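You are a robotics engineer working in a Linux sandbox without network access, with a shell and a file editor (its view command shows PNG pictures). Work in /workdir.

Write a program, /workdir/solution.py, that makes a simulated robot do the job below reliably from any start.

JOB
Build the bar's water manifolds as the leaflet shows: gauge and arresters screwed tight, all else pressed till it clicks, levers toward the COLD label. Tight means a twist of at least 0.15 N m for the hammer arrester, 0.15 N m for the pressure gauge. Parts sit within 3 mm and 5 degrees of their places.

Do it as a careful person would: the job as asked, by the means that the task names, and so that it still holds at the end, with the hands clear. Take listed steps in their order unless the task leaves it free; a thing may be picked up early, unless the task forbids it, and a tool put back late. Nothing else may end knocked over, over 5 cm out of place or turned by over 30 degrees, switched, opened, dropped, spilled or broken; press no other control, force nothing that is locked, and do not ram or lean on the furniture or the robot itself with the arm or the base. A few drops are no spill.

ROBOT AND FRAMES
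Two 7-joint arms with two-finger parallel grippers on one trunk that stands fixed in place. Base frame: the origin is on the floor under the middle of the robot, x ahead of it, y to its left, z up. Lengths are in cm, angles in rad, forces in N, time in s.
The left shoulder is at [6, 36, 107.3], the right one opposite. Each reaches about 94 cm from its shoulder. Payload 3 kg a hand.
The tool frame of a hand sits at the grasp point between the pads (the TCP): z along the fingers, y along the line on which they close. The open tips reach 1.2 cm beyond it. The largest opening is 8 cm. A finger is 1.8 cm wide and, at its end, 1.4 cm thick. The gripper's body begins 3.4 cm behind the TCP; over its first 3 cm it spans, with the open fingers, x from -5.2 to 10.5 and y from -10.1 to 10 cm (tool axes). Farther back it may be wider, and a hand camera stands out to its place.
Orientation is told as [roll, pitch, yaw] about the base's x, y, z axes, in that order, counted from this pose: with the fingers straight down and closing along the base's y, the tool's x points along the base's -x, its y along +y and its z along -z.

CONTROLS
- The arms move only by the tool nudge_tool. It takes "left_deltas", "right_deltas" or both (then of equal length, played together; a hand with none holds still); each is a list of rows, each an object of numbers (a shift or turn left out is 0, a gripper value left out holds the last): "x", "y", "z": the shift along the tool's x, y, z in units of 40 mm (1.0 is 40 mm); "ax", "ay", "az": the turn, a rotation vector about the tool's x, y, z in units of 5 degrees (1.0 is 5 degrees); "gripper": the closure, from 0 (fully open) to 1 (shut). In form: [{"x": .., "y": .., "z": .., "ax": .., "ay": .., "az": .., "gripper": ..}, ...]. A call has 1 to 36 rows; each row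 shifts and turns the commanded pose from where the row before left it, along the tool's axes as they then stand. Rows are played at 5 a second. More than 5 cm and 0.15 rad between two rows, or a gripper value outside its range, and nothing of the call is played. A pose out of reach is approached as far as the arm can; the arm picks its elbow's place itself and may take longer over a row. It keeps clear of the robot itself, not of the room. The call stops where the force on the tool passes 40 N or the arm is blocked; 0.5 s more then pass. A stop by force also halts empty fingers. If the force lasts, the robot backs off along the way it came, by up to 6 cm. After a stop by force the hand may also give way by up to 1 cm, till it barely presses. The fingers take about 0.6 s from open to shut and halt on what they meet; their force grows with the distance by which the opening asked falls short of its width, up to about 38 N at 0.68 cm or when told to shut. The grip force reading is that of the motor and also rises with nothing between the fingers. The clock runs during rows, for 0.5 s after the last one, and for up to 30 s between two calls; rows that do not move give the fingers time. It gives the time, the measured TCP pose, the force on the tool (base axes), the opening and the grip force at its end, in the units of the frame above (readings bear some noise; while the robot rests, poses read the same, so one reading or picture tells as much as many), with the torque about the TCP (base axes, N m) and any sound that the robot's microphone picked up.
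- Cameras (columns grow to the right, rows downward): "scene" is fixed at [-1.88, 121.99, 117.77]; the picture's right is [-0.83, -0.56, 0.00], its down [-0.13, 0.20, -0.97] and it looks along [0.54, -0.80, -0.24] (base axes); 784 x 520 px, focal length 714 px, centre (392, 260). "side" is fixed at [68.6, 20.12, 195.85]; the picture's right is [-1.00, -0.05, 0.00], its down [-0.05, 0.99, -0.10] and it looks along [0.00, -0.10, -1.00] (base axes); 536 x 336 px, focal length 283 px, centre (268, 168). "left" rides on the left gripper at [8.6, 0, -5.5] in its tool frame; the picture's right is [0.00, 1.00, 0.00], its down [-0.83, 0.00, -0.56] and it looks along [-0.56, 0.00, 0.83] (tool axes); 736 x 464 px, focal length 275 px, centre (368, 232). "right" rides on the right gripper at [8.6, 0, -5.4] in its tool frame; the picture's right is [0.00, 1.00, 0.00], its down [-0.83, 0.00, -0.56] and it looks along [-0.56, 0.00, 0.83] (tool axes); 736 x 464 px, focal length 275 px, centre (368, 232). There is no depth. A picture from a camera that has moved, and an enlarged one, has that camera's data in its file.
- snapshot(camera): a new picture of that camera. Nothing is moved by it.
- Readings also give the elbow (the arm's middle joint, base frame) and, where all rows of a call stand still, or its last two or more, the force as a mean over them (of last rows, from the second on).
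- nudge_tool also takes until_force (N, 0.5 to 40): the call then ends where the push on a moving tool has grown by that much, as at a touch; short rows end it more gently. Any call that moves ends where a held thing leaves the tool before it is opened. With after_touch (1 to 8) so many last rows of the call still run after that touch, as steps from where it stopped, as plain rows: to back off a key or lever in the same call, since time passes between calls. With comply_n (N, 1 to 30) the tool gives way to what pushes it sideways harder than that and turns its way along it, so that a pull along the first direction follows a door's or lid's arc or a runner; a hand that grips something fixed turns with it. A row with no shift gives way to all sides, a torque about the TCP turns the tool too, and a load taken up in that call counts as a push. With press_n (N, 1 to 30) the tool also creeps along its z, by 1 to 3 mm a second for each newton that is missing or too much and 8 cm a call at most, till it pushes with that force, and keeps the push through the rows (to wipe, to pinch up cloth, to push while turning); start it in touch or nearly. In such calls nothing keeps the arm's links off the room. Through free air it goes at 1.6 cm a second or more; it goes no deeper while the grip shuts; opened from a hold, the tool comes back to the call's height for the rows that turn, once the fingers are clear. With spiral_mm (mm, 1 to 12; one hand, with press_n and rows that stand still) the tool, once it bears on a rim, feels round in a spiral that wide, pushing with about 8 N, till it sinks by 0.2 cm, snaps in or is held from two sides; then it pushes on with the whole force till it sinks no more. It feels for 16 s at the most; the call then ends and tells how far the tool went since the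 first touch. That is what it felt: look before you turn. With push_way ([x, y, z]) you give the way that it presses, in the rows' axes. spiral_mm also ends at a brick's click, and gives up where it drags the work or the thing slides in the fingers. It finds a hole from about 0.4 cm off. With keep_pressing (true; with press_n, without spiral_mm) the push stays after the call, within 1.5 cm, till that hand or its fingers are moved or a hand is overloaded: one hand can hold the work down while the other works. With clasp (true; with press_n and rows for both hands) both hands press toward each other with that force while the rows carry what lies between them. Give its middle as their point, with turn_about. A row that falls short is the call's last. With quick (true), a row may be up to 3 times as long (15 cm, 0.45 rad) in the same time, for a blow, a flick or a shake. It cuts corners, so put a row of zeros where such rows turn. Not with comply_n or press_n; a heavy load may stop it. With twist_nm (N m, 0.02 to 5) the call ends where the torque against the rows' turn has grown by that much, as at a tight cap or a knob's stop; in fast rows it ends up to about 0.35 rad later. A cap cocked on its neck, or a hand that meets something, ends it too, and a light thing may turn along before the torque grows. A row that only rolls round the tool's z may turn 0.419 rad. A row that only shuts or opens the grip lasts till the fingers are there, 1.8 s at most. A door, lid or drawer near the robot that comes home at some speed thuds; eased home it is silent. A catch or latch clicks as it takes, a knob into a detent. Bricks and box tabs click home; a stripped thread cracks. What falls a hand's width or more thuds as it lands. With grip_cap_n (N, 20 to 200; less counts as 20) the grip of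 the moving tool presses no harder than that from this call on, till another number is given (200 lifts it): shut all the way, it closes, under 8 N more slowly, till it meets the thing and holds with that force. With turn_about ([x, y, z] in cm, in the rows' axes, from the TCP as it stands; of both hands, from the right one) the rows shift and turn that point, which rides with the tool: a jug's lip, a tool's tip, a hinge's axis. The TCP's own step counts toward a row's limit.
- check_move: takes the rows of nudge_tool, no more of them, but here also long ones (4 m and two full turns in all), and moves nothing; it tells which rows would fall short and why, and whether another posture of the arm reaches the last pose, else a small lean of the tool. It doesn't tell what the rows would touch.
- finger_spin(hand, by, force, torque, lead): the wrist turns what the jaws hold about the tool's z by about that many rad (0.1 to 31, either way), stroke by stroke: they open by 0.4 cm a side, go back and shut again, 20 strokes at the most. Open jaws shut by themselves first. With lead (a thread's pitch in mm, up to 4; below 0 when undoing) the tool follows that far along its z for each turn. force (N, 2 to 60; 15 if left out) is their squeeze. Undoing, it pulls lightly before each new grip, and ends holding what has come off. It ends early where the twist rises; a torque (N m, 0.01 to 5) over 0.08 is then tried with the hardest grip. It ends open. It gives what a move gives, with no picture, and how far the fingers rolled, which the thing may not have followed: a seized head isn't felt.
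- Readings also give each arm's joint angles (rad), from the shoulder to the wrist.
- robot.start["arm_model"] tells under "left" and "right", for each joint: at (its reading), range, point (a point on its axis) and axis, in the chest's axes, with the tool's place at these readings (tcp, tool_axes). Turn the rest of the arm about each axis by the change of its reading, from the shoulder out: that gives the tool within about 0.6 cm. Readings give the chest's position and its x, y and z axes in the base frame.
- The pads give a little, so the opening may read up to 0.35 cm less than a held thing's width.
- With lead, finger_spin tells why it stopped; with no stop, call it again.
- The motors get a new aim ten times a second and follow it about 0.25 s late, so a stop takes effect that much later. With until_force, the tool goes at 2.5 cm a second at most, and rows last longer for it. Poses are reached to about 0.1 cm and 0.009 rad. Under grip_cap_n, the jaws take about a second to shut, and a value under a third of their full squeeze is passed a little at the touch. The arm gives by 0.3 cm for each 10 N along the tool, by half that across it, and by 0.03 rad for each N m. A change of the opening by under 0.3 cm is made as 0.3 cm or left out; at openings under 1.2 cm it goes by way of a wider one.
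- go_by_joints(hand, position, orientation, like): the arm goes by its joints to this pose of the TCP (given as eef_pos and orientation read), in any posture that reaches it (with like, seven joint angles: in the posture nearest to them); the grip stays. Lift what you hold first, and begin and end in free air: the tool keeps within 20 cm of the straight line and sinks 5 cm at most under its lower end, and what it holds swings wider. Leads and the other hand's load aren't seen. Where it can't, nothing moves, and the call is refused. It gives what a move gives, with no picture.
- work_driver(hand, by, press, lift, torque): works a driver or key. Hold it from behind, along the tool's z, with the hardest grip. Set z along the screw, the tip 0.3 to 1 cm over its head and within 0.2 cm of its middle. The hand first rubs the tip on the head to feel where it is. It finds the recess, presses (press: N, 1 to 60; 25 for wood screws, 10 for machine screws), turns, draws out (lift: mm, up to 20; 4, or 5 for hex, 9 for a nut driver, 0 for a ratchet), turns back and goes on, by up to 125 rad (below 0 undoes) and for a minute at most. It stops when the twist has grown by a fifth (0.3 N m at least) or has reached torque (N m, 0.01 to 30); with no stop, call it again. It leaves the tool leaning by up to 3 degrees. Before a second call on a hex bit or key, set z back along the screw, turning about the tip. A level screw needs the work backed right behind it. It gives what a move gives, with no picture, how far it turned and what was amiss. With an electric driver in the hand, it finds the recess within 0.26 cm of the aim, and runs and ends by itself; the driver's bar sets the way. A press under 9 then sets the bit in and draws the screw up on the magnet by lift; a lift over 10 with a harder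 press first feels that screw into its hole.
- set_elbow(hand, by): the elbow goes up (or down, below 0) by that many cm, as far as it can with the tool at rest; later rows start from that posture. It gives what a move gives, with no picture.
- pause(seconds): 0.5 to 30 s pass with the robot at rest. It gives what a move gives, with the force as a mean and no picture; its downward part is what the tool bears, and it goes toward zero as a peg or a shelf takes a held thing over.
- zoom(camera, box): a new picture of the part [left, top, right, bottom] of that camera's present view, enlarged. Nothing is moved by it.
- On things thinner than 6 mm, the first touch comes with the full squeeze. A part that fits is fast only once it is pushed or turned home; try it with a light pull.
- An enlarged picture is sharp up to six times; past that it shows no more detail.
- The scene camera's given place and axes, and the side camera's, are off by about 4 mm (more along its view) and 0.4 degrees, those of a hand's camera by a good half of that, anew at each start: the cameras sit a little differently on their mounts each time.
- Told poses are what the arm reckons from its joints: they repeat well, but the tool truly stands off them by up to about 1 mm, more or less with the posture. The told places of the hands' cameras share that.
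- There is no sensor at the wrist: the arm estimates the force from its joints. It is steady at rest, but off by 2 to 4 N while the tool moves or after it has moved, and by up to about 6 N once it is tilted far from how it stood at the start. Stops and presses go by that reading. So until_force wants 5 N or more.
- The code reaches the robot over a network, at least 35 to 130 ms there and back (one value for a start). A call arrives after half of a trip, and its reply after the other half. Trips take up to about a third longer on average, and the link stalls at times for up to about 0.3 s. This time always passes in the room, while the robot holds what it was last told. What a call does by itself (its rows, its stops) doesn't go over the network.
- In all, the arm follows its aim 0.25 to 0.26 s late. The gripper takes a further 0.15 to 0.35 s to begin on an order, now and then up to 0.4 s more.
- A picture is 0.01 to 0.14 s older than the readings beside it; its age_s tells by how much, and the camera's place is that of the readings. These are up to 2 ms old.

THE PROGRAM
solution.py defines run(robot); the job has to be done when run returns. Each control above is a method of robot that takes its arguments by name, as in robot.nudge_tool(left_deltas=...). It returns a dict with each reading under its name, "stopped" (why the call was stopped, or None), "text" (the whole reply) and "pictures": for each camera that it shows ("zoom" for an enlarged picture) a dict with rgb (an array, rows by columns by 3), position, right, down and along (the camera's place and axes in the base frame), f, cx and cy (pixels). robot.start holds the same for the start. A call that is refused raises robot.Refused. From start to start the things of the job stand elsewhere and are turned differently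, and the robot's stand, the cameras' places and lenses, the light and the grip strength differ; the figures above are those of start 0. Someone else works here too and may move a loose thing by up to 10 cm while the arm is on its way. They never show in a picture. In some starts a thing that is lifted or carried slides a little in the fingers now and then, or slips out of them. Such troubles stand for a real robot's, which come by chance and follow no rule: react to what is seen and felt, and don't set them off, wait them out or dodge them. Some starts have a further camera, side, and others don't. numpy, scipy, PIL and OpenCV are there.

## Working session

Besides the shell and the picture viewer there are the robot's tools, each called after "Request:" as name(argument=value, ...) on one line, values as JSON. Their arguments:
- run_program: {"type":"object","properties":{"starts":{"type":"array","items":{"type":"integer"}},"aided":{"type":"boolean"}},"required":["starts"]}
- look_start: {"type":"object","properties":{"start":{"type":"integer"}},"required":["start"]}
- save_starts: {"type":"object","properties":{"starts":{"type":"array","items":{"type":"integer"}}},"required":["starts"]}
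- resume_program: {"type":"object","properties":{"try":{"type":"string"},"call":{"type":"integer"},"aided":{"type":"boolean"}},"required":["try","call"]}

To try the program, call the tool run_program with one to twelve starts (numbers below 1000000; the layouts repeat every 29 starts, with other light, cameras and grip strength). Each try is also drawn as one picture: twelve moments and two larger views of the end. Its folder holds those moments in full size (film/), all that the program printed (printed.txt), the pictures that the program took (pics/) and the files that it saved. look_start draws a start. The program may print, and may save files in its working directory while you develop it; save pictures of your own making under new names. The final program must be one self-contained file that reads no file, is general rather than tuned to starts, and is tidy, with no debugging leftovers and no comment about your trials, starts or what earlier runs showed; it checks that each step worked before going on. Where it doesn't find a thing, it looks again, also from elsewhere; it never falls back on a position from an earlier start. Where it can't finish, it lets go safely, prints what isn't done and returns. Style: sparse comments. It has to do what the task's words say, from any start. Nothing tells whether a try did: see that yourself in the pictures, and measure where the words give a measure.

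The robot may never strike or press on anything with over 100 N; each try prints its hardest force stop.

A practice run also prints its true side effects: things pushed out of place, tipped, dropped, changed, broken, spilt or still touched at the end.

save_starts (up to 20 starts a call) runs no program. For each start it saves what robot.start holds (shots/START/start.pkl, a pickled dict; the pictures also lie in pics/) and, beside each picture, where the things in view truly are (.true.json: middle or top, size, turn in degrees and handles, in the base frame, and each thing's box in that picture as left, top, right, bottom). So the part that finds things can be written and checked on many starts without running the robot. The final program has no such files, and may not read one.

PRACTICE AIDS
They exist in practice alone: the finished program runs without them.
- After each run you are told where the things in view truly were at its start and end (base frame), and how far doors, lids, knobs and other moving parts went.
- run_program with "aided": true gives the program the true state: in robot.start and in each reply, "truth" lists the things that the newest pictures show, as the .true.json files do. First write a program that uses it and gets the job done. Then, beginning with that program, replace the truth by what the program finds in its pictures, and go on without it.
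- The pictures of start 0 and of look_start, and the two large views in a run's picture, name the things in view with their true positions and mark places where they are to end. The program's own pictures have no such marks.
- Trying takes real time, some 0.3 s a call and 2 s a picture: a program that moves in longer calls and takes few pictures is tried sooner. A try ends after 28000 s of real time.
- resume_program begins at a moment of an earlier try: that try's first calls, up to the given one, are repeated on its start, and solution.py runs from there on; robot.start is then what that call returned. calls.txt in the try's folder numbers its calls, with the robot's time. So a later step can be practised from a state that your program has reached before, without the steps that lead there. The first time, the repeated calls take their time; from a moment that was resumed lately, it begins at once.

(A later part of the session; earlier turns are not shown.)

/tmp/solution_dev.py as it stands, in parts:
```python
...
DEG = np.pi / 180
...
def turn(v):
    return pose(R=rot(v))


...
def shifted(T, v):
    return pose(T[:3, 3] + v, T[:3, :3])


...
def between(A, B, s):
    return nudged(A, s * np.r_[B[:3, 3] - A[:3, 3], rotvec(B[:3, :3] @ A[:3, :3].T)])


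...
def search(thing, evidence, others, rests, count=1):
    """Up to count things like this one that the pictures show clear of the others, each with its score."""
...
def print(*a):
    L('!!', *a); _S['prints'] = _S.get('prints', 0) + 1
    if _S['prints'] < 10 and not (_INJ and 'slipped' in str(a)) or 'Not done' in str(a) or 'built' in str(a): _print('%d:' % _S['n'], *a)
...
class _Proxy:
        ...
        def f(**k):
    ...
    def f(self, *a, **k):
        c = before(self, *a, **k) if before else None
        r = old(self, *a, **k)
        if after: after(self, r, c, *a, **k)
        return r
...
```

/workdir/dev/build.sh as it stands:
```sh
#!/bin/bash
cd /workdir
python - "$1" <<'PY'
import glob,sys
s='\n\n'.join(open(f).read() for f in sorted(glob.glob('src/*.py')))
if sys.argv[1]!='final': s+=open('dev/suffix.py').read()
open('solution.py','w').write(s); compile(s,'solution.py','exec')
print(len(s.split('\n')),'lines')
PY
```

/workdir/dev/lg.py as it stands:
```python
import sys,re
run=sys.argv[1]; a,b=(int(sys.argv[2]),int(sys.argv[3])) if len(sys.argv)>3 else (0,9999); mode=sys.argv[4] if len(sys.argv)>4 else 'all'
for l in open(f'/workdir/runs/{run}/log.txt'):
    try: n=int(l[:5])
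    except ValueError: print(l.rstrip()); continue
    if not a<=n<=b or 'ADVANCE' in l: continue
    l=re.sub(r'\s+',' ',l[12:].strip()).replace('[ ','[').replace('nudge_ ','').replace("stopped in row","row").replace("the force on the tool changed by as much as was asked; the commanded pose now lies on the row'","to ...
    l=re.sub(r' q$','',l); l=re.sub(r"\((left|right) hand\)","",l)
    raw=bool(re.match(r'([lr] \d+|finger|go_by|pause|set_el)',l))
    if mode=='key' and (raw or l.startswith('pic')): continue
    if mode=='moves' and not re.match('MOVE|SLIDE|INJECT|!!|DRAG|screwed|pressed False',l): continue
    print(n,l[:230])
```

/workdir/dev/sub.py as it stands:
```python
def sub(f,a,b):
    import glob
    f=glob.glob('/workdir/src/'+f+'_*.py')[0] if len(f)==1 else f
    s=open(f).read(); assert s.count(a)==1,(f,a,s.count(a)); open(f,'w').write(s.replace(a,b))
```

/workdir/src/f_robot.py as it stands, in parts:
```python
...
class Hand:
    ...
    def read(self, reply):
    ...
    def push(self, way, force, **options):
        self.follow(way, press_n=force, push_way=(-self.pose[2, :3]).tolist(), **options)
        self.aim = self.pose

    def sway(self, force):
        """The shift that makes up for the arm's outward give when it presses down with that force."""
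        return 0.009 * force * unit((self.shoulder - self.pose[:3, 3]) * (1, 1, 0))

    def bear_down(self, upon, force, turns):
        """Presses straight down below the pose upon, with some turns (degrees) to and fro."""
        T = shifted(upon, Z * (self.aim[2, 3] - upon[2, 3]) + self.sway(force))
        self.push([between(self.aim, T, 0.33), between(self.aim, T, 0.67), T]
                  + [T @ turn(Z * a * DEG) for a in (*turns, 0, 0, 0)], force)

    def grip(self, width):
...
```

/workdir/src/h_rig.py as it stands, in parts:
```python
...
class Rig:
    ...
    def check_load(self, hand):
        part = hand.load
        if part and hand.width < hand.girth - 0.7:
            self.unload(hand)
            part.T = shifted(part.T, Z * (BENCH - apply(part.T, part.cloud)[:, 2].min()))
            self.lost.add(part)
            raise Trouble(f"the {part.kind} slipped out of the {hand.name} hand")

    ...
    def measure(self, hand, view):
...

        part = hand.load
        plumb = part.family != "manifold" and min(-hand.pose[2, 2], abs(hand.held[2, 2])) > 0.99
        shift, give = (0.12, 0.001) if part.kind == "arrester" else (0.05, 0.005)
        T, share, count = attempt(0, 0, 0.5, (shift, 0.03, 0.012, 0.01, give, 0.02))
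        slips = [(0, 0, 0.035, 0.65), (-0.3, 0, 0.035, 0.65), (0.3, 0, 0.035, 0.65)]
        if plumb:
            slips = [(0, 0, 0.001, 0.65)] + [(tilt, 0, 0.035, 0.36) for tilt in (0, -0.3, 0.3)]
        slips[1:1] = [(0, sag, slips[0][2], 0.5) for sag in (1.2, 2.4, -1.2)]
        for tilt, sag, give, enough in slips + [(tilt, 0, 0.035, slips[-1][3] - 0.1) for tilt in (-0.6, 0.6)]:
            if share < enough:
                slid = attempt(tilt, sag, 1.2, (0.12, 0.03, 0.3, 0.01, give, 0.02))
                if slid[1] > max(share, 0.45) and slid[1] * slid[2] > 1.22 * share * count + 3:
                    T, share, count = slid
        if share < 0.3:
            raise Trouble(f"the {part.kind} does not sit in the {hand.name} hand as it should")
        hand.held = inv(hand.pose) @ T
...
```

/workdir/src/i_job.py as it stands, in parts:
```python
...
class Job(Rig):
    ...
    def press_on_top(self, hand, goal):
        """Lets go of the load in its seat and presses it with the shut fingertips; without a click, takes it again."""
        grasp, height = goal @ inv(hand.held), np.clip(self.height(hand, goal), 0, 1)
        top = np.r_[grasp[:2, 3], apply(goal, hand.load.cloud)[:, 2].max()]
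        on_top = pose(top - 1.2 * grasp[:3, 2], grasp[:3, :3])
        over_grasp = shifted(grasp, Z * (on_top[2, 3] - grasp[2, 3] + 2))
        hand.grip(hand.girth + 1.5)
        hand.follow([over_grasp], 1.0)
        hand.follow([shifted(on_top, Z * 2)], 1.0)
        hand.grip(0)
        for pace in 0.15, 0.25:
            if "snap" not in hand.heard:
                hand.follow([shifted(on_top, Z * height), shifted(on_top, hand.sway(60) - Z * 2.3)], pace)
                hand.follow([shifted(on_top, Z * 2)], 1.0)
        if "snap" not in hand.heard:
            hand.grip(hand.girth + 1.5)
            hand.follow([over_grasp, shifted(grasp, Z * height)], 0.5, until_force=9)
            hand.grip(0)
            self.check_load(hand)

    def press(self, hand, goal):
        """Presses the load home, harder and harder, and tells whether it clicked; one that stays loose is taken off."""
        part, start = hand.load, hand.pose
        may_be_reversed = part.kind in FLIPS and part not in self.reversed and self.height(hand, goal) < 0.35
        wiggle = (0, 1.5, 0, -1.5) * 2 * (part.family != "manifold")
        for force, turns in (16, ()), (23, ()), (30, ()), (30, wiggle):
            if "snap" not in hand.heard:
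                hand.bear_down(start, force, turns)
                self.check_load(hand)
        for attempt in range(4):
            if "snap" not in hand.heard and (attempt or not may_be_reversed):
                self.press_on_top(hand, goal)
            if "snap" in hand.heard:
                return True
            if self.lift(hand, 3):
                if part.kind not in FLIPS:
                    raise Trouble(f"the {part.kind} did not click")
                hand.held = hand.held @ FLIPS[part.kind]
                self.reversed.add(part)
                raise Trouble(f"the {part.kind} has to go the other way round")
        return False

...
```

```bash
cd /workdir; python - <<'E'
import re,numpy as np
for run in ('033_start53','034_start49'):
    L=[l for l in open(f'/workdir/runs/{run}/log.txt') if ' nudge_ ' in l]
    def P(l):
        x=re.search(r"nudge_ (\w) \d+ (\{.*?\})? ?\[(.*?)\] F \[(.*?)\]",l); return x[1],np.array(eval(x[3])),np.array(eval(x[4]))
    for i,l in enumerate(L):
        if "'press_n': 16" in l:
            j=i
            while 'press_n' in L[j]: j+=1
            h,p0,F0=P(L[i-1]); out=(p0-[6,36 if h=='l' else -36,0])*(1,1,0); r=np.linalg.norm(out); out/=r
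            print(l[:5],'r %.0f'%r,' '.join('%+.2f(%+.0f/%.0f)'%((P(k)[1]-p0)@out,(P(k)[2]-F0*0)@out,P(k)[2][2]) for k in L[i:j+2]),'rise %.2f'%(P(L[j+1])[1]-P(L[j])[1])[2])
E
```

```text
  78  r 72 +0.04(-4/13) +0.01(+4/20) +0.01(-1/1) -0.37(-0/-2) rise 3.01
 180  r 66 -0.02(-2/13) -0.05(-2/20) -0.04(-1/1) -0.30(+1/-2) rise 3.35
 209  r 73 +0.00(-2/13) -0.04(-2/18) -0.04(-1/-0) -0.36(+1/-0) rise 3.20
 238  r 76 +0.00(-5/14) -0.04(-2/22) -0.03(-2/-0) -0.33(-0/1) rise 2.93
 268  r 71 +0.00(-4/15) -0.04(-2/21) -0.04(-1/1) -0.36(-1/-1) rise 4.03
 298  r 69 +0.01(-4/12) -0.05(+2/23) -0.05(+2/0) -0.37(+0/-1) rise 3.14
 340  r 73 -0.04(-4/13) -0.03(-2/22) -0.03(+1/1) -0.32(+0/-1) rise 3.97
 356  r 69 +0.01(-4/15) -0.08(-0/22) -0.09(-2/0) -0.32(-2/-3) rise 3.23
 371  r 66 +0.03(-4/17) -0.06(-2/24) -0.07(-2/-1) -0.43(-2/-1) rise 3.01
 386  r 71 +0.04(-5/16) -0.08(-3/23) -0.06(-2/1) -0.34(-1/-1) rise 3.11
 404  r 64 -0.02(-1/15) -0.05(-1/23) -0.08(-1/0) -0.26(-2/-1) rise 3.24
 419  r 74 -0.00(-5/16) -0.01(-5/-0) -0.13(-1/-2) rise 3.42
 433  r 76 +0.02(-3/16) -0.13(-1/24) -0.14(-1/0) -0.30(-2/-1) rise 2.93
  85  r 83 +0.01(+2/12) +0.04(+9/19) +0.05(+1/-1) -0.28(+3/-2) rise 2.85
 194  r 74 +0.01(-6/15) -0.07(-4/21) -0.07(-1/1) -0.36(-0/1) rise 3.02
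 223  r 64 -0.01(-2/13) -0.00(-0/23) -0.01(+3/-0) -0.34(+2/-3) rise 3.21
 252  r 66 +0.00(-0/13) -0.05(+4/21) -0.05(+3/0) -0.34(+4/-1) rise 3.16
 293  r 69 -0.02(-1/12) -0.05(+1/21) -0.06(+1/0) -0.26(+1/-2) rise 3.89
 336  r 57 -0.01(-1/10) -0.04(+0/23) -0.04(+0/1) -0.34(+1/-0) rise 3.45
 379  r 63 -0.01(+1/10) -0.03(+1/23) -0.03(+1/0) -0.33(+1/-0) rise 4.20
 395  r 74 +0.01(-3/17) -0.14(+0/23) -0.14(-1/-1) -0.32(-0/0) rise 2.98
 410  r 71 -0.01(-1/15) -0.09(-1/22) -0.09(+0/-0) -0.26(-1/-0) rise 3.13
 425  r 78 -0.02(-1/16) -0.06(-0/22) -0.07(-2/0) -0.33(-1/-1) rise 2.81
 440  r 77 -0.03(-1/15) -0.11(+1/22) -0.13(-1/1) -0.27(-1/0) rise 3.00
 455  r 81 -0.02(-1/16) -0.03(-1/22) -0.03(-1/-0) -0.27(+0/0) rise 2.91
 470  r 84 -0.03(-2/16) -0.11(+0/22) -0.13(-1/-0) -0.27(-1/0) rise 2.67
```

```bash
cd /workdir; cat > /tmp/ed.py <<'E'
exec(open('/workdir/dev/sub.py').read())
sub('i','''        part, start = hand.load, hand.pose
''','''        part, last = hand.load, 0
''')
sub('i','''                hand.bear_down(start, force, turns)
                self.check_load(hand)
''','''                hand.bear_down(force, hand.sway(force - last), turns)
                self.check_load(hand)
                last = force
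        hand.bear_down(6, hand.sway(-last))
''')
sub('i','hand.sway(60)','hand.sway(45)')
sub('f','0.009 * force','0.016 * force')
sub('f','''    def bear_down(self, upon, force, turns):
        """Presses straight down below the pose upon, with some turns (degrees) to and fro."""
        T = shifted(upon, Z * (self.aim[2, 3] - upon[2, 3]) + self.sway(force))
        self.push([between(self.aim, T, 0.33), between(self.aim, T, 0.67), T]
                  + [T @ turn(Z * a * DEG) for a in (*turns, 0, 0, 0)], force)
''','''    def bear_down(self, force, shift, turns=()):
        """Presses down while the aim shifts sideways and then turns to and fro (degrees)."""
        way = [shifted(self.aim, shift * k / 3) for k in (1, 2, 3)]
        self.push(way + [way[-1] @ turn(Z * a * DEG) for a in (*turns, 0, 0, 0)], force)
''')
E
python /tmp/ed.py; dev/build.sh; rm dev/resume.txt; python dev/lg.py 030_start52 540 575 all | cut -c1-190
```

```text
2136 lines
540 r 15 {uf: 6} [53.35, 2.13, 93.71] F [-0.5, -0.3, 0.3] w 1.65 q [0.39 0.35 0.31 1.98 -0.15 0.82 -1.99] STOP row 6 : touchs line, as far along as t
540 lower: height 1.71
541 r 1 [53.37, 2.15, 94.11] F [-0.2, 0.1, 0.3] w 1.65
542 r 4 {uf: 10} [52.64, 2.08, 94.08] F [2.1, 1.8, 2.0] w 1.65
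543 r 15 {uf: 6} [52.66, 2.13, 93.67] F [1.7, -1.6, 2.7] w 1.65 q [0.38 0.34 0.32 2. -0.14 0.83 -2. ] STOP row 6 : touchs line, as far along as t
543 lower: height 1.67
544 r 1 [52.61, 2.08, 94.17] F [1.5, 0.6, 0.8] w 1.65
545 r 4 {uf: 10} [52.96, 2.48, 94.04] F [-1.5, -3.8, 2.1] w 1.65
546 r 15 {uf: 6} [52.99, 2.49, 93.69] F [-1.1, -1.0, 1.6] w 1.65 q [0.39 0.35 0.32 1.98 -0.15 0.83 -1.99] STOP row 4 : touchs line, as far along as t
546 lower: height 1.69
547 r 2 [52.93, 2.6, 96.18] F [-0.9, -0.2, -0.4] w 1.65
548 r 2 [52.94, 2.31, 95.59] F [-1.2, -0.8, 0.8] w 1.65
549 pic 94 right
549 in hand 0.61x54 0.58x52 [0.01 0.03 -0. ] [-0.91 -0. 0.02] TRUE [0.11 -0.02 -1.47] tilt 2/1
549 locate board [1.06] [57.04 6.47 78.08] moved [-0. -0.03 0. ] 0.0 TRUE [-0. 0.07 0.05] tilt 0/0
550 r 4 {uf: 10} [53.12, 2.07, 95.6] F [0.5, -0.3, 1.1] w 1.65 q STOP row 4 : touchs line, as far along as t
550 lower: height 3.60
551 r 2 [53.05, 2.14, 98.13] F [0.1, 0.9, 0.2] w 1.65
552 r 5 [52.96, 2.2, 95.58] F [0.3, -1.7, 1.3] w 1.65
553 pic 95 right
553 in hand 0.60x53 0.78x51 [-0. 0.01 -0. ] [-0.23 -0.04 -0.03] TRUE [0.02 -0.07 -1.48] tilt 2/1
553 locate board [1.06] [57.05 6.49 78.08] moved [0. 0.03 0. ] 0.0 TRUE [-0.01 0.05 0.05] tilt 0/0
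554 r 4 {uf: 10} [52.95, 2.19, 95.57] F [0.2, -1.0, 0.2] w 1.65 q STOP row 3 : touchs line, as far along as t
554 lower: height 3.57
555 r 2 [53.05, 2.14, 98.08] F [1.3, -0.6, 0.8] w 1.65
555 !! the cold stub does not enter its seat
556 r 17 [64.06, -17.9, 83.13] F [0.5, 0.3, 2.6] w 1.65 q [0.1 0.53 0.2 2.01 -0.15 0.59 -2.48]
557 pic 96 right
557 in hand 0.61x57 0.91x57 [-0.08 -0.04 1.54] [-1. -0.03 0.38] TRUE [0.06 -0.02 0.02] tilt 1/1
558 r 2 [64.24, -18.09, 84.61] F [-0.7, -1.5, 1.0] w 1.65
559 pic 97 right
559 in hand 0.95x60 [0.02 -0.01 0.01] [-0.09 -0.79 0.46] TRUE [0.12 0.01 0.08] tilt 2/1
560 r 4 {uf: 10} [64.2, -18.08, 83.76] F [-1.5, -2.9, -0.1] w 1.65
561 r 7 {uf: 5} [64.17, -18.03, 83.11] F [-0.1, 0.0, 0.0] w 1.65 q STOP row 7 : touchs line, as far along as t
561 lower: height -0.03
562 r 1 [64.17, -18.03, 83.11] F [-0.1, -0.1, 0.1] w 3.17
563 r 3 [64.1, -18.05, 87.59] F [0.0, 0.4, 0.1] w 3.17
563 MOVE right cold stub [74.34 -16.56 79.2 ] -> [53.96 13.12 84.4 ] lean 0>0 skew 0 cost 0.0
564 r 4 [74.39, -16.51, 87.42] F [-0.5, 0.5, 1.0] w 7.99
565 pic 98 right
565 locate cold stub [1.18] [74.27 -16.54 79.2 ] moved [-0.07 0.02 0. ] 0.0 TRUE [0.03 0.04 -0. ] tilt 0/0
566 r 4 [74.35, -16.56, 86.39] F [-0.5, -2.1, -0.1] w 3.37
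567 r 9 {uf: 9} [74.31, -16.56, 82.33] F [-0.1, -0.8, 2.3] w 3.37 q [0.1 0.82 0.21 1.51 -0.21 0.84 -2.59]
568 r 1 [74.3, -16.56, 82.32] F [1.9, -0.1, 1.5] w 1.85
569 r 1 [74.28, -16.55, 83.05] F [-0.5, -1.5, -0.2] w 1.85
570 r 1 [74.29, -16.56, 83.85] F [0.3, -0.9, -0.7] w 1.85
571 r 22 [54.04, 13.1, 95.71] F [-1.4, -1.5, 1.0] w 1.85 q [0.5 0.56 0.35 1.61 -0.21 1.01 -2.12]
572 pic 99 right
572 in hand 0.87x57 [-0.02 -0. -0.02] [0.78 0.3 0.37] TRUE [0.08 -0.01 0.1 ] tilt 1/1
572 locate board [1.05] [57.05 6.49 78.08] moved [0. 0. 0.] 0.0 TRUE [-0.01 0.04 0.05] tilt 0/0
573 r 5 {uf: 10} [54.08, 13.06, 94.64] F [-0.1, -0.9, -0.2] w 1.85
574 r 18 {uf: 6} [54.03, 13.0, 92.31] F [0.3, 0.6, -0.1] w 1.85 q [0.51 0.61 0.34 1.62 -0.24 0.97 -2.12] STOP row 16 : touchs line, as far along as
574 lower: height 0.33
574 entered: height 0.33 off [0.04 -0.09]
575 r 5 {'press_n': 16, 'push_way': [0.01, -0.01, 1.0]} [54.06, 13.07, 92.05] F [-2.6, -1.6, 14.9] w 1.85
```

```bash
cd /workdir; python dev/lg.py 030_start33 560 600 all | cut -c1-190; grep -h '!!' runs/030_start4[2-8]/log.txt runs/030_start5[245]/log.txt | cut -c1-100
```

```text
560 r 3 {uf: 10} [58.4, -3.08, 94.37] F [-0.9, 1.3, 0.9] w 1.82
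561 r 17 {uf: 6} [58.46, -3.09, 92.07] F [0.4, 0.4, 2.3] w 1.82 q [1.09 0.46 -0.57 1.93 0.33 0.84 1.31] STOP row 17 : touchs line, as far along as
561 lower: height 0.08
561 entered: height 0.08 off [0.19 -0. ]
562 r 5 {'press_n': 16, 'push_way': [-0.01, 0.0, 1.0]} [58.54, -3.03, 92.03] F [-1.7, -0.2, 16.3] w 1.82
563 r 5 {'press_n': 22, 'push_way': [-0.0, 0.01, 1.0]} [58.58, -3.02, 92.01] F [-2.7, -0.8, 21.8] w 1.82
564 r 5 {'press_n': 28, 'push_way': [-0.0, 0.01, 1.0]} [58.62, -3.01, 91.91] F [-3.5, -1.6, 28.1] w 1.82 q HEARD snap
564 pressed True height -0.08
565 r 1 [58.61, -3.01, 91.91] F [-1.1, 0.4, 0.5] w 3.33
566 r 3 [58.38, -3.11, 95.03] F [-2.0, 1.3, -0.2] w 3.33
566 SLIDE right hot stub [88.93 -13.1 74.87] by [2.23 -9.75] w 0.0 lean 18
567 r 25 [84.4, -7.98, 80.83] F [-0.3, 1.8, 0.6] w 8.01 q [0.35 1.22 -0.08 0.87 0.37 0.84 -0.9 ]
568 pic 96 right
568 locate hot stub [1.23] [88.96 -13.13 74.87] moved [-0.01 -0.09 0. ] 1.0 TRUE [0.11 -0.07 0.03] tilt 89/90
569 r 4 [84.36, -8.45, 79.9] F [-1.1, 2.7, 0.9] w 0.0
570 r 9 {uf: 9} [84.3, -8.32, 75.96] F [-1.7, 1.5, 1.8] w 0.0 q [0.34 1.33 -0.06 0.79 0.36 0.81 -0.91]
571 r 12 {uf: 15} [86.58, -18.05, 75.86] F [-1.4, 2.0, 1.2] w 0.0 q [0.2 1.32 -0.04 0.8 0.36 0.84 -1.04]
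572 r 3 [86.48, -18.06, 80.32] F [-1.3, 1.4, 0.6] w 0.0
573 r 22 [88.32, -22.76, 91.94] F [-1.5, 1.8, 0.2] w 8.01 q [0.13 0.87 0.04 1.32 -0.25 0.44 -2.8 ]
574 pic 97 right
575 r 27 [81.79, -23.1, 96.02] F [-1.4, -0.1, -0.6] w 8.01 q [0.42 0.89 -0.44 1.07 0.35 1.25 0.02]
576 pic 98 right
576 locate hot stub [0.0, 0.97, 0.46, 0.25, 1.05, 0.99, 0.9] [92.49 -17.5 74.87] moved [0.83 4.22 0. ] 16.1 TRUE [0.1 -0.15 0.03] tilt 89/90
576 MOVE right hot stub [92.49 -17.5 74.87] -> [59.8 -33.81 74.87] lean 40>40 skew 45 cost 16.9
577 r 34 [90.18, -16.99, 80.69] F [0.4, 3.0, 2.1] w 8.01 q [-0.08 1.28 0.46 1.07 -0.34 0.22 -3.41]
578 pic 99 right
578 locate hot stub [1.11] [92.56 -17.5 74.87] moved [0.06 -0.02 0. ] 0.2 TRUE [0.03 -0.15 0.03] tilt 89/90
579 r 4 [90.33, -17.01, 79.6] F [-1.3, 2.3, 1.8] w 5.99
580 r 9 {uf: 9} [90.36, -16.91, 75.64] F [-1.1, 2.8, 1.0] w 5.99 q [-0.07 1.44 0.5 0.91 -0.43 0.22 -3.42]
581 r 1 [90.64, -16.95, 77.04] F [-0.6, 3.2, 18.7] w 0.0
581 !! the fingers did not close on the hot stub as they should
582 r 3 [90.37, -16.95, 80.03] F [-0.5, 1.8, 2.3] w 0.0
583 r 8 [89.69, -17.3, 92.03] F [-1.2, 1.6, 2.3] w 7.95
584 pic 100 right
585 r 27 [79.86, -17.82, 100.97] F [-0.9, 0.1, 1.2] w 7.95 q [0.41 0.79 -0.28 1.07 0.2 1.3 0.16]
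586 pic 101 right
586 locate hot stub [1.38, 1.4, 0.57, 1.41, 1.39, 1.43, 1.35] [92.67 -16.3 74.87] moved [0.01 -0.79 0. ] 26.3 TRUE [0.03 -0.16 0.03] tilt 89/90
586 MOVE right hot stub [92.67 -16.3 74.87] -> [60.19 -37.8 74.87] lean 21>21 skew 0 cost 12.2
587 r 31 [88.92, -17.1, 80.96] F [-1.1, 1.2, 0.7] w 7.95 q [0.04 1.26 0.33 0.88 -0.24 0.69 -3.05]
588 pic 102 right
588 locate hot stub [1.31] [92.7 -16.33 74.87] moved [0.03 -0.01 0. ] 0.2 TRUE [-0.01 -0.14 0.03] tilt 89/90
589 r 4 [89.14, -17.32, 80.02] F [-0.2, 2.0, 0.7] w 3.02
590 r 9 {uf: 9} [89.03, -17.23, 75.95] F [-0.4, 1.9, 2.6] w 3.02 q [0.07 1.42 0.33 0.71 -0.24 0.7 -3.08]
591 r 1 [89.04, -17.25, 75.95] F [-0.1, 1.8, 2.6] w 1.4
592 r 1 [89.1, -17.22, 76.72] F [-0.9, 1.5, 0.3] w 1.4
593 r 1 [89.1, -17.22, 77.49] F [-1.3, 0.5, 0.4] w 1.4
594 r 26 [60.61, -38.14, 77.41] F [-0.5, 2.2, 0.6] w 1.4 q [0.12 0.57 -0.2 2.39 -0.31 -0.2 -2.3 ]
595 pic 103 right
595 in hand 0.76x111 [-0.1 0.08 -0.01] [-0.61 0.33 0.1 ] TRUE [0.15 -0.13 0.02] tilt 89/90
596 r 4 {uf: 10} [60.8, -38.39, 76.62] F [-1.0, 2.2, 0.8] w 1.4
597 r 7 {uf: 5} [60.81, -38.34, 75.94] F [-1.4, 1.7, 2.1] w 1.4 q STOP row 7 : touchs line, as far along as t
597 lower: height -0.09
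598 r 1 [60.81, -38.34, 75.94] F [-1.1, 1.7, 2.0] w 2.91
599 r 3 [60.72, -38.29, 80.41] F [-0.2, 2.6, 0.3] w 2.91
599 MOVE right hot stub [64.06 -40.12 74.87] -> [64. -40. 74.] lean 30>60 skew 0 cost 3.8
600 r 15 [66.85, -41.76, 80.75] F [-0.8, 0.6, 2.3] w 8.01 q [-0.4 0.86 0.32 1.48 -0.04 1.32 -2.72]
 151  449.3 !! the arrester slipped out of the right hand
 511 1372.3 !! Both manifolds are built.
 483 1301.2 !! Both manifolds are built.
 254  878.4 !! the hot valve slipped out of the left hand
 514 1382.3 !! Both manifolds are built.
  63  154.5 !! the hot manifold has been moved
 180  710.1 !! the cold valve has been moved
 214  764.9 !! the hot valve has been moved
 265  858.4 !! the fingers did not get down beside the cold valve
 501 1295.8 !! Both manifolds are built.
 283  900.3 !! the cold valve slipped out of the left hand
 503 1309.7 !! Both manifolds are built.
  65  142.2 !! the cold manifold has to go the other way round
  89  188.8 !! the hot manifold has been moved
 495 1291.5 !! Both manifolds are built.
  90  220.2 !! the hot manifold has been moved
  98  233.0 !! the hot manifold slipped out of the left hand
 220  706.4 !! the arrester slipped out of the right hand
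 279  936.9 !! the cold valve slipped out of the left hand
 411 1200.6 !! the hot valve slipped out of the left hand
 555 1429.6 !! the cold stub does not enter its seat
 662 1629.0 !! Both manifolds are built.
 447 1236.5 !! Both manifolds are built.
  49  113.9 !! the cold manifold has to go the other way round
 364 1010.4 !! the cold valve slipped out of the left hand
 547 1352.3 !! Both manifolds are built.
```

```bash
cd /workdir; ls dev; grep -l meas.pkl dev/*.py; df -h /workdir | tail -1; python dev/lg.py 030_start46 255 275 all | cut -c1-190
```

```text
__pycache__
area0.npy
area1.npy
area10.npy
area11.npy
area12.npy
area13.npy
area14.npy
area15.npy
area16.npy
area17.npy
area18.npy
area19.npy
area2.npy
area20.npy
area21.npy
area22.npy
area23.npy
area24.npy
area25.npy
area26.npy
area27.npy
area28.npy
area3.npy
area4.npy
area5.npy
area6.npy
area7.npy
area8.npy
area9.npy
base0.py
build.sh
data.py
ent.py
ex.py
exp12.py
exp_body.py
exp_drop.py
exp_head.py
exp_side.txt
found0.pkl
found1.pkl
found10.pkl
found11.pkl
found12.pkl
found13.pkl
found14.pkl
found15.pkl
found16.pkl
found17.pkl
found18.pkl
found19.pkl
found2.pkl
found20.pkl
found21.pkl
found22.pkl
found23.pkl
found24.pkl
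found25.pkl
found26.pkl
found27.pkl
found28.pkl
found3.pkl
found4.pkl
found5.pkl
found6.pkl
found7.pkl
found8.pkl
found9.pkl
harvest.py
inhand.py
inject_off.txt
lg.py
lib.py
mont.py
moved.py
ov.py
pic.py
pp.py
press.py
shape.py
slips.py
slips2.py
sub.py
suffix.py
t_find.py
t_hunt.py
t_meas.py
t_plan.py
t_sim.py
t_state.py
t_take.py
top.py
why.py
dev/ov.py
dev/suffix.py
dev/t_meas.py
/dev/vda        252G  4.9G   77G   6% /
255 l 17 {uf: 6} [65.43, -9.5, 87.61] F [0.9, -1.1, -1.0] w 2.51 q [0.62 0.85 0.04 1.29 -0.03 0.99 1.4 ] STOP row 7 : touchs line, as far along as th
255 lower: height 1.79
256 l 3 {'press_n': 9, 'spiral_mm': 4, 'push_way': [-0.0, 0.01, 1.0]} [65.37, -9.51, 86.43] F [1.4, -1.6, 2.6] w 2.51 q {'the left tool went since the first touch': [-0.05, 0.03, -0.64]} STO
256 entered: height 0.61 off [-0.06 -0.03]
257 l 5 {'press_n': 16, 'push_way': [-0.0, 0.01, 1.0]} [65.38, -9.51, 86.35] F [-2.9, 1.9, 14.1] w 2.51
258 l 5 {'press_n': 22, 'push_way': [-0.0, 0.01, 1.0]} [65.4, -9.51, 86.21] F [-4.3, 3.2, 20.4] w 2.51
259 l 5 {'press_n': 28, 'push_way': [-0.0, 0.01, 1.0]} [65.43, -9.51, 85.76] F [-7.2, 6.4, 27.0] w 2.51 q HEARD snap
259 pressed True height -0.06
260 l 1 [65.43, -9.51, 85.76] F [1.6, -0.8, 3.1] w 4.0
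261 l 3 [65.41, -9.49, 88.75] F [1.3, -1.2, -0.5] w 4.0
261 MOVE left cold valve [70.71 41.26 75.18] -> [63.76 14.14 77.05] lean 30>60 skew 0 cost 6.3
262 l 22 [69.0, 44.1, 80.65] F [1.4, 0.7, 1.2] w 7.99 q [-0.79 0.74 0.62 2. 0.3 0.36 -1.57]
263 pic 50 left
263 locate cold valve [1.13] [70.88 41.09 75.18] moved [0.17 -0.17 0. ] 0.4 TRUE [-0.2 0.21 0. ] tilt 90/90
264 l 4 [69.3, 43.9, 79.67] F [2.8, 0.6, 1.9] w 4.0
265 l 9 {uf: 9} [69.3, 43.92, 76.2] F [2.9, 0.7, 3.4] w 4.0 q [-0.75 0.85 0.58 1.96 0.27 0.3 -1.58] STOP row 9 : touchs line, as far along as th
265 !! the fingers did not get down beside the cold valve
266 l 1 [69.3, 43.91, 76.19] F [3.3, 0.2, 2.4] w 5.5
267 l 3 [69.34, 43.9, 80.58] F [2.4, -0.7, -0.7] w 5.5
267 MOVE left hot valve [68.97 20.15 75.18] -> [63.81 16.19 77.05] lean 24>66 skew 0 cost 6.7
268 l 25 [72.06, 20.46, 80.69] F [0.2, -0.5, 1.8] w 7.99 q [-0.2 1.11 0.64 1.15 -0.4 1.42 -2.57]
269 pic 51 left
269 locate hot valve [0.98] [68.81 20.13 75.18] moved [-0.15 -0.02 0. ] 0.2 TRUE [0.15 0.03 0. ] tilt 90/90
270 l 4 [72.06, 20.44, 79.7] F [1.0, -1.1, 1.4] w 4.0
271 l 9 {uf: 9} [71.93, 20.47, 75.61] F [0.8, -1.4, 3.1] w 4.0 q [-0.18 1.2 0.61 1.12 -0.41 1.36 -2.57]
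272 l 1 [71.94, 20.46, 75.61] F [1.7, -2.0, 2.2] w 2.39
273 l 1 [71.96, 20.48, 76.37] F [0.1, -1.7, -1.7] w 2.39
274 l 1 [71.97, 20.49, 77.11] F [-0.2, 0.2, -1.2] w 2.39
275 l 34 [64.02, 16.57, 81.71] F [2.3, 1.3, -0.2] w 2.39 q [-0.18 0.95 0.3 1.51 0.73 1.43 0.71]
```

```bash
cd /workdir; cat dev/t_meas.py; cat dev/lib.py; cat src/c_fit.py
```

```text
import sys; _a=sys.argv[1:]; sys.argv=sys.argv[:1]
exec(open('/workdir/dev/ov.py').read().split('if __name__')[0])
_ft=fit_thing; FS=[]
def fit_thing(*a): r=_ft(*a); FS.append('%.2fx%d'%r[1:]); return r
E={}
for d in sorted(sum((glob.glob('/workdir/runs/'+g) for g in _a[1:]),[])):
    run=d.split('/')[-1]
    for m in pickle.load(open(d+'/meas.pkl','rb')):
        if _a[0] not in m['kind'] and _a[0]!='all': continue
        r,h,v,p,m=record(run,m['n']); FS.clear(); msg=''
        try: r.measure(h,v)
        except Trouble as t: msg=str(t)
        D=h.held@inv(m['held']); k=h.load; T=m['truth']; T=T['things'] if isinstance(T,dict) else T or []
        c=apply(h.pose@h.held,(k.cloud.min(0)+k.cloud.max(0))/2); tr=[x for x in T if k.family in x['name'] and np.linalg.norm(c-x['centre'])<1.5]
        e=(np.array(tr[0]['centre'])-c)@h.pose[:3,:3] if tr else np.full(3,np.nan); E.setdefault(k.family,[]).append([float(FS[0][:4]),*e])
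        if msg or np.linalg.norm(D[:3,3])>.35 or gap(D,np.eye(4))[1]>3*DEG or np.linalg.norm(e)>.3: print(run,m['n'],k.kind,*FS,'D',D[:3,3].round(2),(rotvec(D[:3,:3])/DEG).round(1),'err',e.round(2),tr[0]['tilt'] if tr else '',msg)
for k,e in E.items(): e=np.array(e); print(k,len(e),'share %.2f min %.2f'%(e[:,0].mean(),e[:,0].min()),np.nanmean(e[:,1:],0).round(2),np.nanstd(e[:,1:],0).round(2))
import sys,glob,os,pickle,json,time
for _f in sorted(glob.glob('/workdir/src/*.py')):
    exec(compile(open(_f).read(),_f,'exec'))
from PIL import Image
np.set_printoptions(precision=2,suppress=True,linewidth=170)
def tl(p,yaw=0,pitch=0,roll=0): return pose(p,rot(Z*yaw*DEG)@rot(Y*pitch*DEG)@rot(X*roll*DEG)@DOWN)
_AM=pickle.load(open('/workdir/shots/0/start.pkl','rb'))['arm_model']
def fk(h,q):
    m=_AM[h]; T=np.eye(4); pts=[]
    for i in range(7):
        p=np.array(m['point'][i]); a=unit(np.array(m['axis'][i]))
        pts.append(apply(T,p)+[0,0,107.3])
        T=T@pose(p)@turn(a*(q[i]-m['at'][i]))@pose(-p)
    return pose([0,0,107.3])@T@pose(m['tcp'],np.array(m['tool_axes']).T),np.array(pts)
WOOD, COPPER, BRASS, RED, BLUE, BLACK, WHITE, DARK, HIDDEN = range(9)
# log(R/G), log(G/B) and log brightness of each paint
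TINT = np.array([[0.22, 0.32, 0], [0.7, 0.7, 0], [0.27, 1.05, 0], [1.35, 0.15, 0], [-0.55, -0.8, 0],
                 [0.1, 0.1, -1.5], [0.04, 0.08, 0.7], [0.4, 0.3, -1.3], [0, 0, 0]])


def likeness(tint):
    """How much each pixel looks like each paint, judged against the bench's wood, and whether it looks like that."""
    some = tint[::6, ::6].reshape(-1, 3)
    wood = some[(np.abs(some - (0.2, 0.33, 5.2)) < (0.15, 0.18, 0.7)).all(1)]
    a, b, light = np.moveaxis(tint - np.median(np.vstack([wood, [(0.2, 0.33, 5.2)] * 50]), 0).astype(np.float32), 2, 0)
    shade, warm = np.clip(-0.5 - light, 0, 1), a + 0.3 * np.maximum(light, -0.65)
    rules = ([warm - 0.22, b - 0.3 * a + 0.5 * shade, 0.3 + a - b],
             [np.maximum(b - a - 0.27, np.min([a - 0.33, b - 0.7 * a, -0.14 - 0.2 * light], 0))],
             [warm - 0.38, 0.3 * a - b - 0.2 * shade], [-0.48 - b],
             [-0.12 - 0.3 * light, -0.06 - b, b + 0.48, 0.25 - a], [0.5 + 0.4 * light, -0.1 - b, b + 0.48, 0.03 - a])
    like = [np.clip(128 + 1500 * np.min(rule, 0), 0, 255).astype(np.uint8) for rule in rules]
    return np.array([255 - np.max(like, 0), *like]), np.abs(a) + 0.3 * np.abs(light) + 0.3 * np.abs(b) < 0.22


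class View:
    """A picture with its camera's pose (x right, y down, z along) and the solids that hide parts of it."""

    def __init__(self, picture, mount=np.eye(4), hiders=()):
        axes = Rotation.from_matrix(np.c_[picture["right"], picture["down"], picture["along"]])
        self.told = pose(picture["position"], axes.as_matrix())
        self.T, self.f, self.hiders = self.told @ mount, picture["f"], list(hiders)
        self.c = np.array([picture["cx"], picture["cy"]]) - 0.5
        self.rgb = cv2.GaussianBlur(np.asarray(picture["rgb"], np.float32), (0, 0), 0.7)
        self.size = np.array(self.rgb.shape[1::-1])
        log = np.log(self.rgb + 10)
        self.tint = np.dstack([log[..., 0] - log[..., 1], log[..., 1] - log[..., 2], log.max(2)])
        self.like, self.wood = likeness(self.tint)

    def project(self, P, T=None):
        T = self.T if T is None else T
        Q = (P - T[:3, 3]) @ T[:3, :3]
        depth = np.maximum(Q[..., 2], 1e-3)
        return self.c + self.f * Q[..., :2] / depth[..., None], depth

    def rays(self, uv):
        return unit(np.c_[(uv - self.c) / self.f, np.ones(len(uv))]) @ self.T[:3, :3].T

    def inside(self, uv, margin=0):
        return ((uv >= margin) & (uv < self.size - 1 - margin)).all(-1)


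def sample(image, uv):
    uv = np.asarray(uv, np.float32)
    return cv2.remap(image, uv[..., 0], uv[..., 1], cv2.INTER_LINEAR, borderMode=cv2.BORDER_REPLICATE)


def cast(scene, origin, rays):
    """Distance and paint of the first solid on each ray; scene is a list of (solids, pose)."""
    depth, paint = np.full(len(rays), np.inf), np.full(len(rays), WOOD)
    for solids, T in scene:
        o, local = (origin - T[:3, 3]) @ T[:3, :3], rays @ T[:3, :3]
        for solid in solids:
            t = solid.hit(o, local)
            closer = t < depth
            depth[closer], paint[closer] = t[closer], solid.paint
    return depth, paint


def outline(solids, T, view, others=(), spacing=5.0):
    """Points on the visible borders between paints: (point, normal in the picture, paint behind, paint ahead)."""
    eye, ends = apply(inv(T), view.T[:3, 3]), []
    for s in solids:
        if s.paint != HIDDEN:
            front = s.n @ eye > s.d
            a, b = front[s.edges[:, 2]], front[s.edges[:, 3]]
            ends.append(s.v[s.edges[(a != b) | (s.sharp & a & b), :2]])
    ends = np.vstack(ends)
    uv, depth = view.project(apply(T, ends))
    length = np.linalg.norm(uv[:, 1] - uv[:, 0], axis=1) * (depth.min(1) > 1)
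    total = np.r_[0, np.cumsum(np.minimum(length, 2500))]
    at = np.arange(spacing / 2, total[-1], spacing)
    i = np.searchsorted(total, at, "right") - 1
    s = ((at - total[i]) / (total[i + 1] - total[i]))[:, None]
    P = ends[i, 0] * (1 - s) + ends[i, 1] * s
    normal = unit(uv[i, 1] - uv[i, 0])[:, ::-1] * [1, -1]
    px, depth = view.project(apply(T, P))
    keep = view.inside(px, 4)
    P, normal, px, depth = P[keep], normal[keep], px[keep], depth[keep]
    step = normal * np.maximum(0.6, 0.03 * view.f / depth)[:, None]
    scene = [(solids, T), *others, *view.hiders]
    reach, paint = cast(scene, view.T[:3, 3], view.rays(np.vstack([px - step, px + step])))
    reach, paint = reach.reshape(2, -1), paint.reshape(2, -1)
    own = np.linalg.norm(apply(T, P) - view.T[:3, 3], axis=1)
    keep = (paint[0] != paint[1]) & (paint.max(0) != HIDDEN) & (np.abs(reach.min(0) - own) < 0.9)
    return P[keep], normal[keep], paint[0, keep], paint[1, keep]


def match(solids, T, view, reach, others=()):
    """Seeks each outline point's border in the picture, up to reach cm away."""
    P, normal, behind, ahead = outline(solids, T, view, others)
    if not len(P):
        return P, normal, np.zeros((0, 2)), np.zeros(0), np.zeros(0)
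    px, depth = view.project(apply(T, P))
    span = int(np.clip(reach * view.f / np.median(depth), 2, 80))
    k = int(np.clip(0.06 * view.f / np.median(depth), 2, 4))
    t = np.arange(-span - k - 1, span + k + 2)
    line = px[:, None] + t[:, None] * normal[:, None]
    change = TINT[behind] - TINT[ahead]
    change[:, :2] *= np.where(change[:, 2:] == 0, 1, 1.5)
    profile = np.einsum("ntc,nc->nt", sample(view.tint, line), change) / (change ** 2).sum(1)[:, None]
    kernel = np.r_[np.ones(k), 0, -np.ones(k)] / k
    drop = ndimage.correlate1d(profile, kernel, axis=1, mode="nearest")
    score = np.where(np.abs(t) <= span, np.minimum(drop, 0.6 + 0.2 * drop) * (1 - 0.35 * (t / span) ** 2), -9)
    best, n = score.argmax(1), np.arange(len(P))
    strength = np.clip((drop[n, best] - 0.1) / 0.3, 0, 1)
    strength *= drop[n, best] >= np.maximum(drop[n, best - 1], drop[n, best + 1]) - 0.02
    rgb = sample(view.rgb, line)
    contrast = unit(rgb[n, best - 2] - rgb[n, best + 2] + 1e-3)
    around = best[:, None] + np.arange(-2, 3)
    slope = np.einsum("ntc,nc->nt", rgb[n[:, None], around - 1] - rgb[n[:, None], around + 1], contrast)
    slope = np.maximum(slope - 0.4 * slope.max(1, keepdims=True), 0) + 1e-6
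    offset = (slope * t[around]).sum(1) / slope.sum(1)
    return P, normal, px + offset[:, None] * normal, strength, 0.02 + 0.3 * depth / view.f


def misfit(found, T, view, camera=None):
    """How far (cm) each matched border lies off the model's."""
    P, normal, target = found[:3]
    px, depth = view.project(apply(T, P), camera)
    return ((px - target) * normal).sum(1) * depth / view.f


def solve(residual, weight, x, sigma, scale, rounds=4):
    """Robust least squares with a Gaussian prior (sigma) about zero."""
    for _ in range(rounds):
        r = residual(x)
        J = np.array([(residual(x + d) - r) / 1e-4 for d in np.eye(len(x)) * 1e-4]).T
        w = weight / (1 + (r / scale) ** 2) ** 2
        x = x - np.linalg.solve(J.T @ (w[:, None] * J) + np.diag(sigma ** -2.0), J.T @ (w * r) + x / sigma ** 2)
    return x


def weights(found):
    return np.concatenate([f[3] * min(1, 60 / (len(f[3]) + 1)) / f[4] ** 2 for f in found])


def fit(solids, T0, views, sigma, reach, others, move):
    """Fits a pose to the pictures. Gives the pose, the share of the outline found there, and its point count."""
    x, sigma = np.zeros(len(sigma)), np.array(sigma, float)
    for r in [r for r in (2.0, 1.2, 0.8, 0.5) if r <= reach] + [0.3, 0.15, 0.15]:
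        found = [match(solids, move(T0, x), v, r, others) for v in views]
        w = weights(found)
        if len(w) < 8:
            return T0, 0.0, 0

        def residual(x):
            T = move(T0, x)
            return np.concatenate([misfit(f, T, v) for f, v in zip(found, views)])

        x = solve(residual, w, x, sigma, r * 0.6)
    strength, error = (np.concatenate([f[i] for f in found]) for i in (3, 4))
    return move(T0, x), float(np.mean(np.minimum(1, 2 * strength) * (np.abs(residual(x)) < 3 * error))), len(w)
```

```bash
cd /workdir; python dev/t_meas.py stub '030*' '029*' > /tmp/m0.txt 2>&1; python - <<'E'
exec(open('/workdir/dev/sub.py').read())
sub('h','''slips[1:1] = [(0, sag, slips[0][2], 0.5) for sag''','''slips[1:1] = [(0, sag, slips[0][2], 0.75 if part.family == "stub" else 0.5) for sag''')
E
python dev/t_meas.py stub '030*' '029*' > /tmp/m1.txt 2>&1; cut -c1-200 /tmp/m0.txt; echo; cut -c1-200 /tmp/m1.txt
```

```text
030_start33 464 cold stub 0.62x56 0.93x56 D [-0.08  0.06  0.79] [-0.2 -0.  -0.4] err [-0.05 -0.14 -0.03] 1 
030_start47 491 hot stub 0.36x52 0.66x49 D [0.04 0.05 0.72] [-0.1  0.  -0.2] err [ 0.09 -0.   -0.01] 0 
030_start52 549 cold stub 0.61x54 0.58x52 D [ 0.01  0.03 -0.  ] [-0.9 -0.   0. ] err [ 0.1  -0.03  1.47] 2 
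030_start52 553 cold stub 0.60x53 0.78x51 D [-0.    0.01 -0.  ] [-0.2 -0.  -0. ] err [0.03 0.07 1.48] 2 
030_start52 557 cold stub 0.61x57 0.91x57 D [-0.08 -0.04  1.54] [-1.  -0.   0.4] err [ 0.06 -0.   -0.02] 1 
030_start52 587 hot stub 0.50x55 0.71x54 D [0.13 0.03 0.63] [-0.6  0.   0.1] err [ 0.04 -0.07  0.06] 1 
030_start55 454 hot stub 0.79x58 D [-0.02 -0.08 -0.02] [-0.6  0.3  0.1] err [ 0.34 -0.03 -0.03] 2 
stub 116 share 0.79 min 0.36 [ 0.04 -0.01  0.03] [0.1  0.07 0.2 ]

030_start33 464 cold stub 0.62x56 0.93x56 D [-0.08  0.06  0.79] [-0.2 -0.  -0.4] err [-0.05 -0.14 -0.03] 1 
030_start46 449 cold stub 0.66x75 0.69x68 0.53x74 0.93x72 D [-0.05  0.1   0.15] [ 0.2 -1.4 -1.7] err [ 0.2  -0.11 -0.23] 1 
030_start47 491 hot stub 0.36x52 0.66x49 0.57x50 0.54x49 0.35x57 D [0.04 0.05 0.72] [-0.1  0.  -0.2] err [ 0.09 -0.   -0.01] 0 
030_start52 549 cold stub 0.61x54 0.58x52 0.70x53 0.70x54 0.54x70 D [ 0.01  0.03 -0.  ] [-0.9 -0.   0. ] err [ 0.1  -0.03  1.47] 2 
030_start52 553 cold stub 0.60x53 0.78x51 0.75x53 0.80x51 0.56x70 D [-0.    0.01 -0.  ] [-0.2 -0.  -0. ] err [0.03 0.07 1.48] 2 
030_start52 557 cold stub 0.61x57 0.91x57 D [-0.08 -0.04  1.54] [-1.  -0.   0.4] err [ 0.06 -0.   -0.02] 1 
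030_start52 587 hot stub 0.50x55 0.71x54 0.73x53 0.69x53 0.49x63 D [0.13 0.03 0.63] [-0.6  0.   0.1] err [ 0.04 -0.07  0.06] 1 
030_start55 454 hot stub 0.79x58 D [-0.02 -0.08 -0.02] [-0.6  0.3  0.1] err [ 0.34 -0.03 -0.03] 2 
stub 116 share 0.79 min 0.36 [ 0.04 -0.01  0.02] [0.1  0.07 0.2 ]
```

```bash
cd /workdir; python dev/lg.py 030_start52 486 505 all | cut -c1-150; grep -n "girth" dev/ov.py; sed -n 1,25p dev/ov.py | cut -c1-200
```

```text
486 l 5 {'press_n': 16, 'push_way': [0.0, 0.0, 1.0]} [60.81, 1.4, 86.2] F [-4.6, 1.9, 14.8] w 2.51
487 l 5 {'press_n': 22, 'push_way': [-0.0, -0.0, 1.0]} [60.83, 1.4, 85.72] F [-7.8, 3.9, 19.4] w 2.51 q HEARD snap
487 pressed True height -0.08
488 l 1 [60.83, 1.41, 85.72] F [-1.4, -1.1, 0.0] w 3.99
489 l 4 [60.82, 1.42, 90.2] F [-0.1, -1.8, -1.6] w 3.99
489 MOVE right cold stub [72.35 -28.4 79.2 ] -> [52.83 2.12 84.4 ] lean 0>0 skew 0 cost 0.0
490 l 20 [62.02, 64.01, 107.1] F [-0.6, -1.3, -0.4] w 7.99 q [-0.97 0.28 0.56 1.75 -0.16 1.16 -0.36]
491 r 23 [72.54, -28.41, 87.51] F [1.0, 0.1, 2.1] w 7.99 q [0.02 0.6 0.11 1.73 -0.08 0.81 -2.54]
492 pic 92 right
492 locate cold stub [1.13] [72.28 -28.35 79.2 ] moved [-0.06 0.05 0. ] 0.0 TRUE [0.02 0.05 -0. ] tilt 0/0
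493 r 4 [72.32, -28.4, 86.4] F [-0.9, 0.3, 0.7] w 3.3
494 r 9 {uf: 9} [72.37, -28.41, 82.37] F [0.5, 0.4, 1.6] w 3.3 q [0.02 0.69 0.1 1.73 -0.1 0.72 -2.54]
495 r 1 [72.37, -28.41, 82.38] F [0.5, 0.4, 1.8] w 1.78
496 r 1 [72.35, -28.43, 83.08] F [-1.3, 0.3, -0.1] w 1.78
497 r 1 [72.43, -28.36, 83.87] F [0.0, 0.4, 0.1] w 1.78
498 r 25 [52.73, 2.06, 95.63] F [0.0, -1.2, 1.1] w 1.65 q [0.4 0.3 0.3 1.99 -0.11 0.86 -2.03]
499 pic 93 right
499 in hand 0.66x53 [-0.02 0.06 -0. ] [0.04 -0.16 -0.12] TRUE [0.12 0. -1.52] tilt 0/0
499 locate board [1.05] [57.04 6.5 78.08] moved [0.06 0.06 0. ] 0.0 TRUE [-0. 0.04 0.05] tilt 0/0
500 r 5 {uf: 10} [53.01, 2.15, 94.6] F [0.4, -1.4, -0.1] w 1.65
501 r 18 {uf: 6} [52.98, 2.13, 93.66] F [0.8, -0.9, 1.5] w 1.65 q [0.41 0.34 0.29 1.99 -0.13 0.83 -2.01] STOP row 8 : touchs line, as far along as t
501 lower: height 1.66
502 r 1 [53.0, 2.16, 94.12] F [-0.2, -1.4, 0.7] w 1.65
503 r 3 {uf: 10} [52.85, 2.18, 94.04] F [0.1, -0.7, -0.5] w 1.65
504 r 15 {uf: 6} [52.86, 2.19, 93.64] F [-1.4, 0.0, 1.1] w 1.65 q [0.41 0.34 0.29 2. -0.14 0.81 -2. ] STOP row 6 : touchs line, as far along as t
504 lower: height 1.64
505 r 1 [52.84, 2.19, 94.11] F [-1.2, -0.2, -0.4] w 1.65
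exec(open('/workdir/dev/data.py').read())
class H: pass
def jobat(run,n):
    f=max((f for f in glob.glob(f'/workdir/runs/{run}/state_*.pkl') if int(f.split('_')[-1][:-4])<=n),key=lambda f:int(f.split('_')[-1][:-4]))
    return pickle.load(open(f,'rb'))
def record(run,n):
    m=[m for m in pickle.load(open(f'/workdir/runs/{run}/meas.pkl','rb')) if m['n']==n][0]
    st=jobat(run,n); r=Rig.__new__(Rig); r.lost=set()
    r.things=[Thing(k,T) for k,T in m['things']]; r.board=[t for t in r.things if t.kind=='board'][0]
    for k,idx in st['done'].items():
        for i in idx: r.board.add(Thing(k),SEATS[k][i])
    p=loadpic(picfile(run,m['pic'])); v=View(p,m['mount']); v.hiders=[(finger_solids(m['width']),m['pose'])]
    h=H(); h.load=Thing(m['kind']); h.pose=m['pose']; h.held=m['held']
    return r,h,v,p,m
_st=settle
def settle(*a,**k):
    x=_st(*a,**k); VERB and print("%.2f"%x[1],end=" "); return x
VERB=False
if __name__=="__main__":
    VERB=True
    ims=[]
    for a in sys.argv[1:]:
        run,n=a.split(':'); r,h,v,p,m=record(run,int(n)); r.measure(h,v); D=h.held@inv(m['held']); print(a,D[:3,3],rotvec(D[:3,:3])/DEG)
        sc=4; im=cv2.resize(p['rgb'],None,fx=sc,fy=sc,interpolation=cv2.INTER_CUBIC)
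        v.hiders=v.hiders[:1]
```

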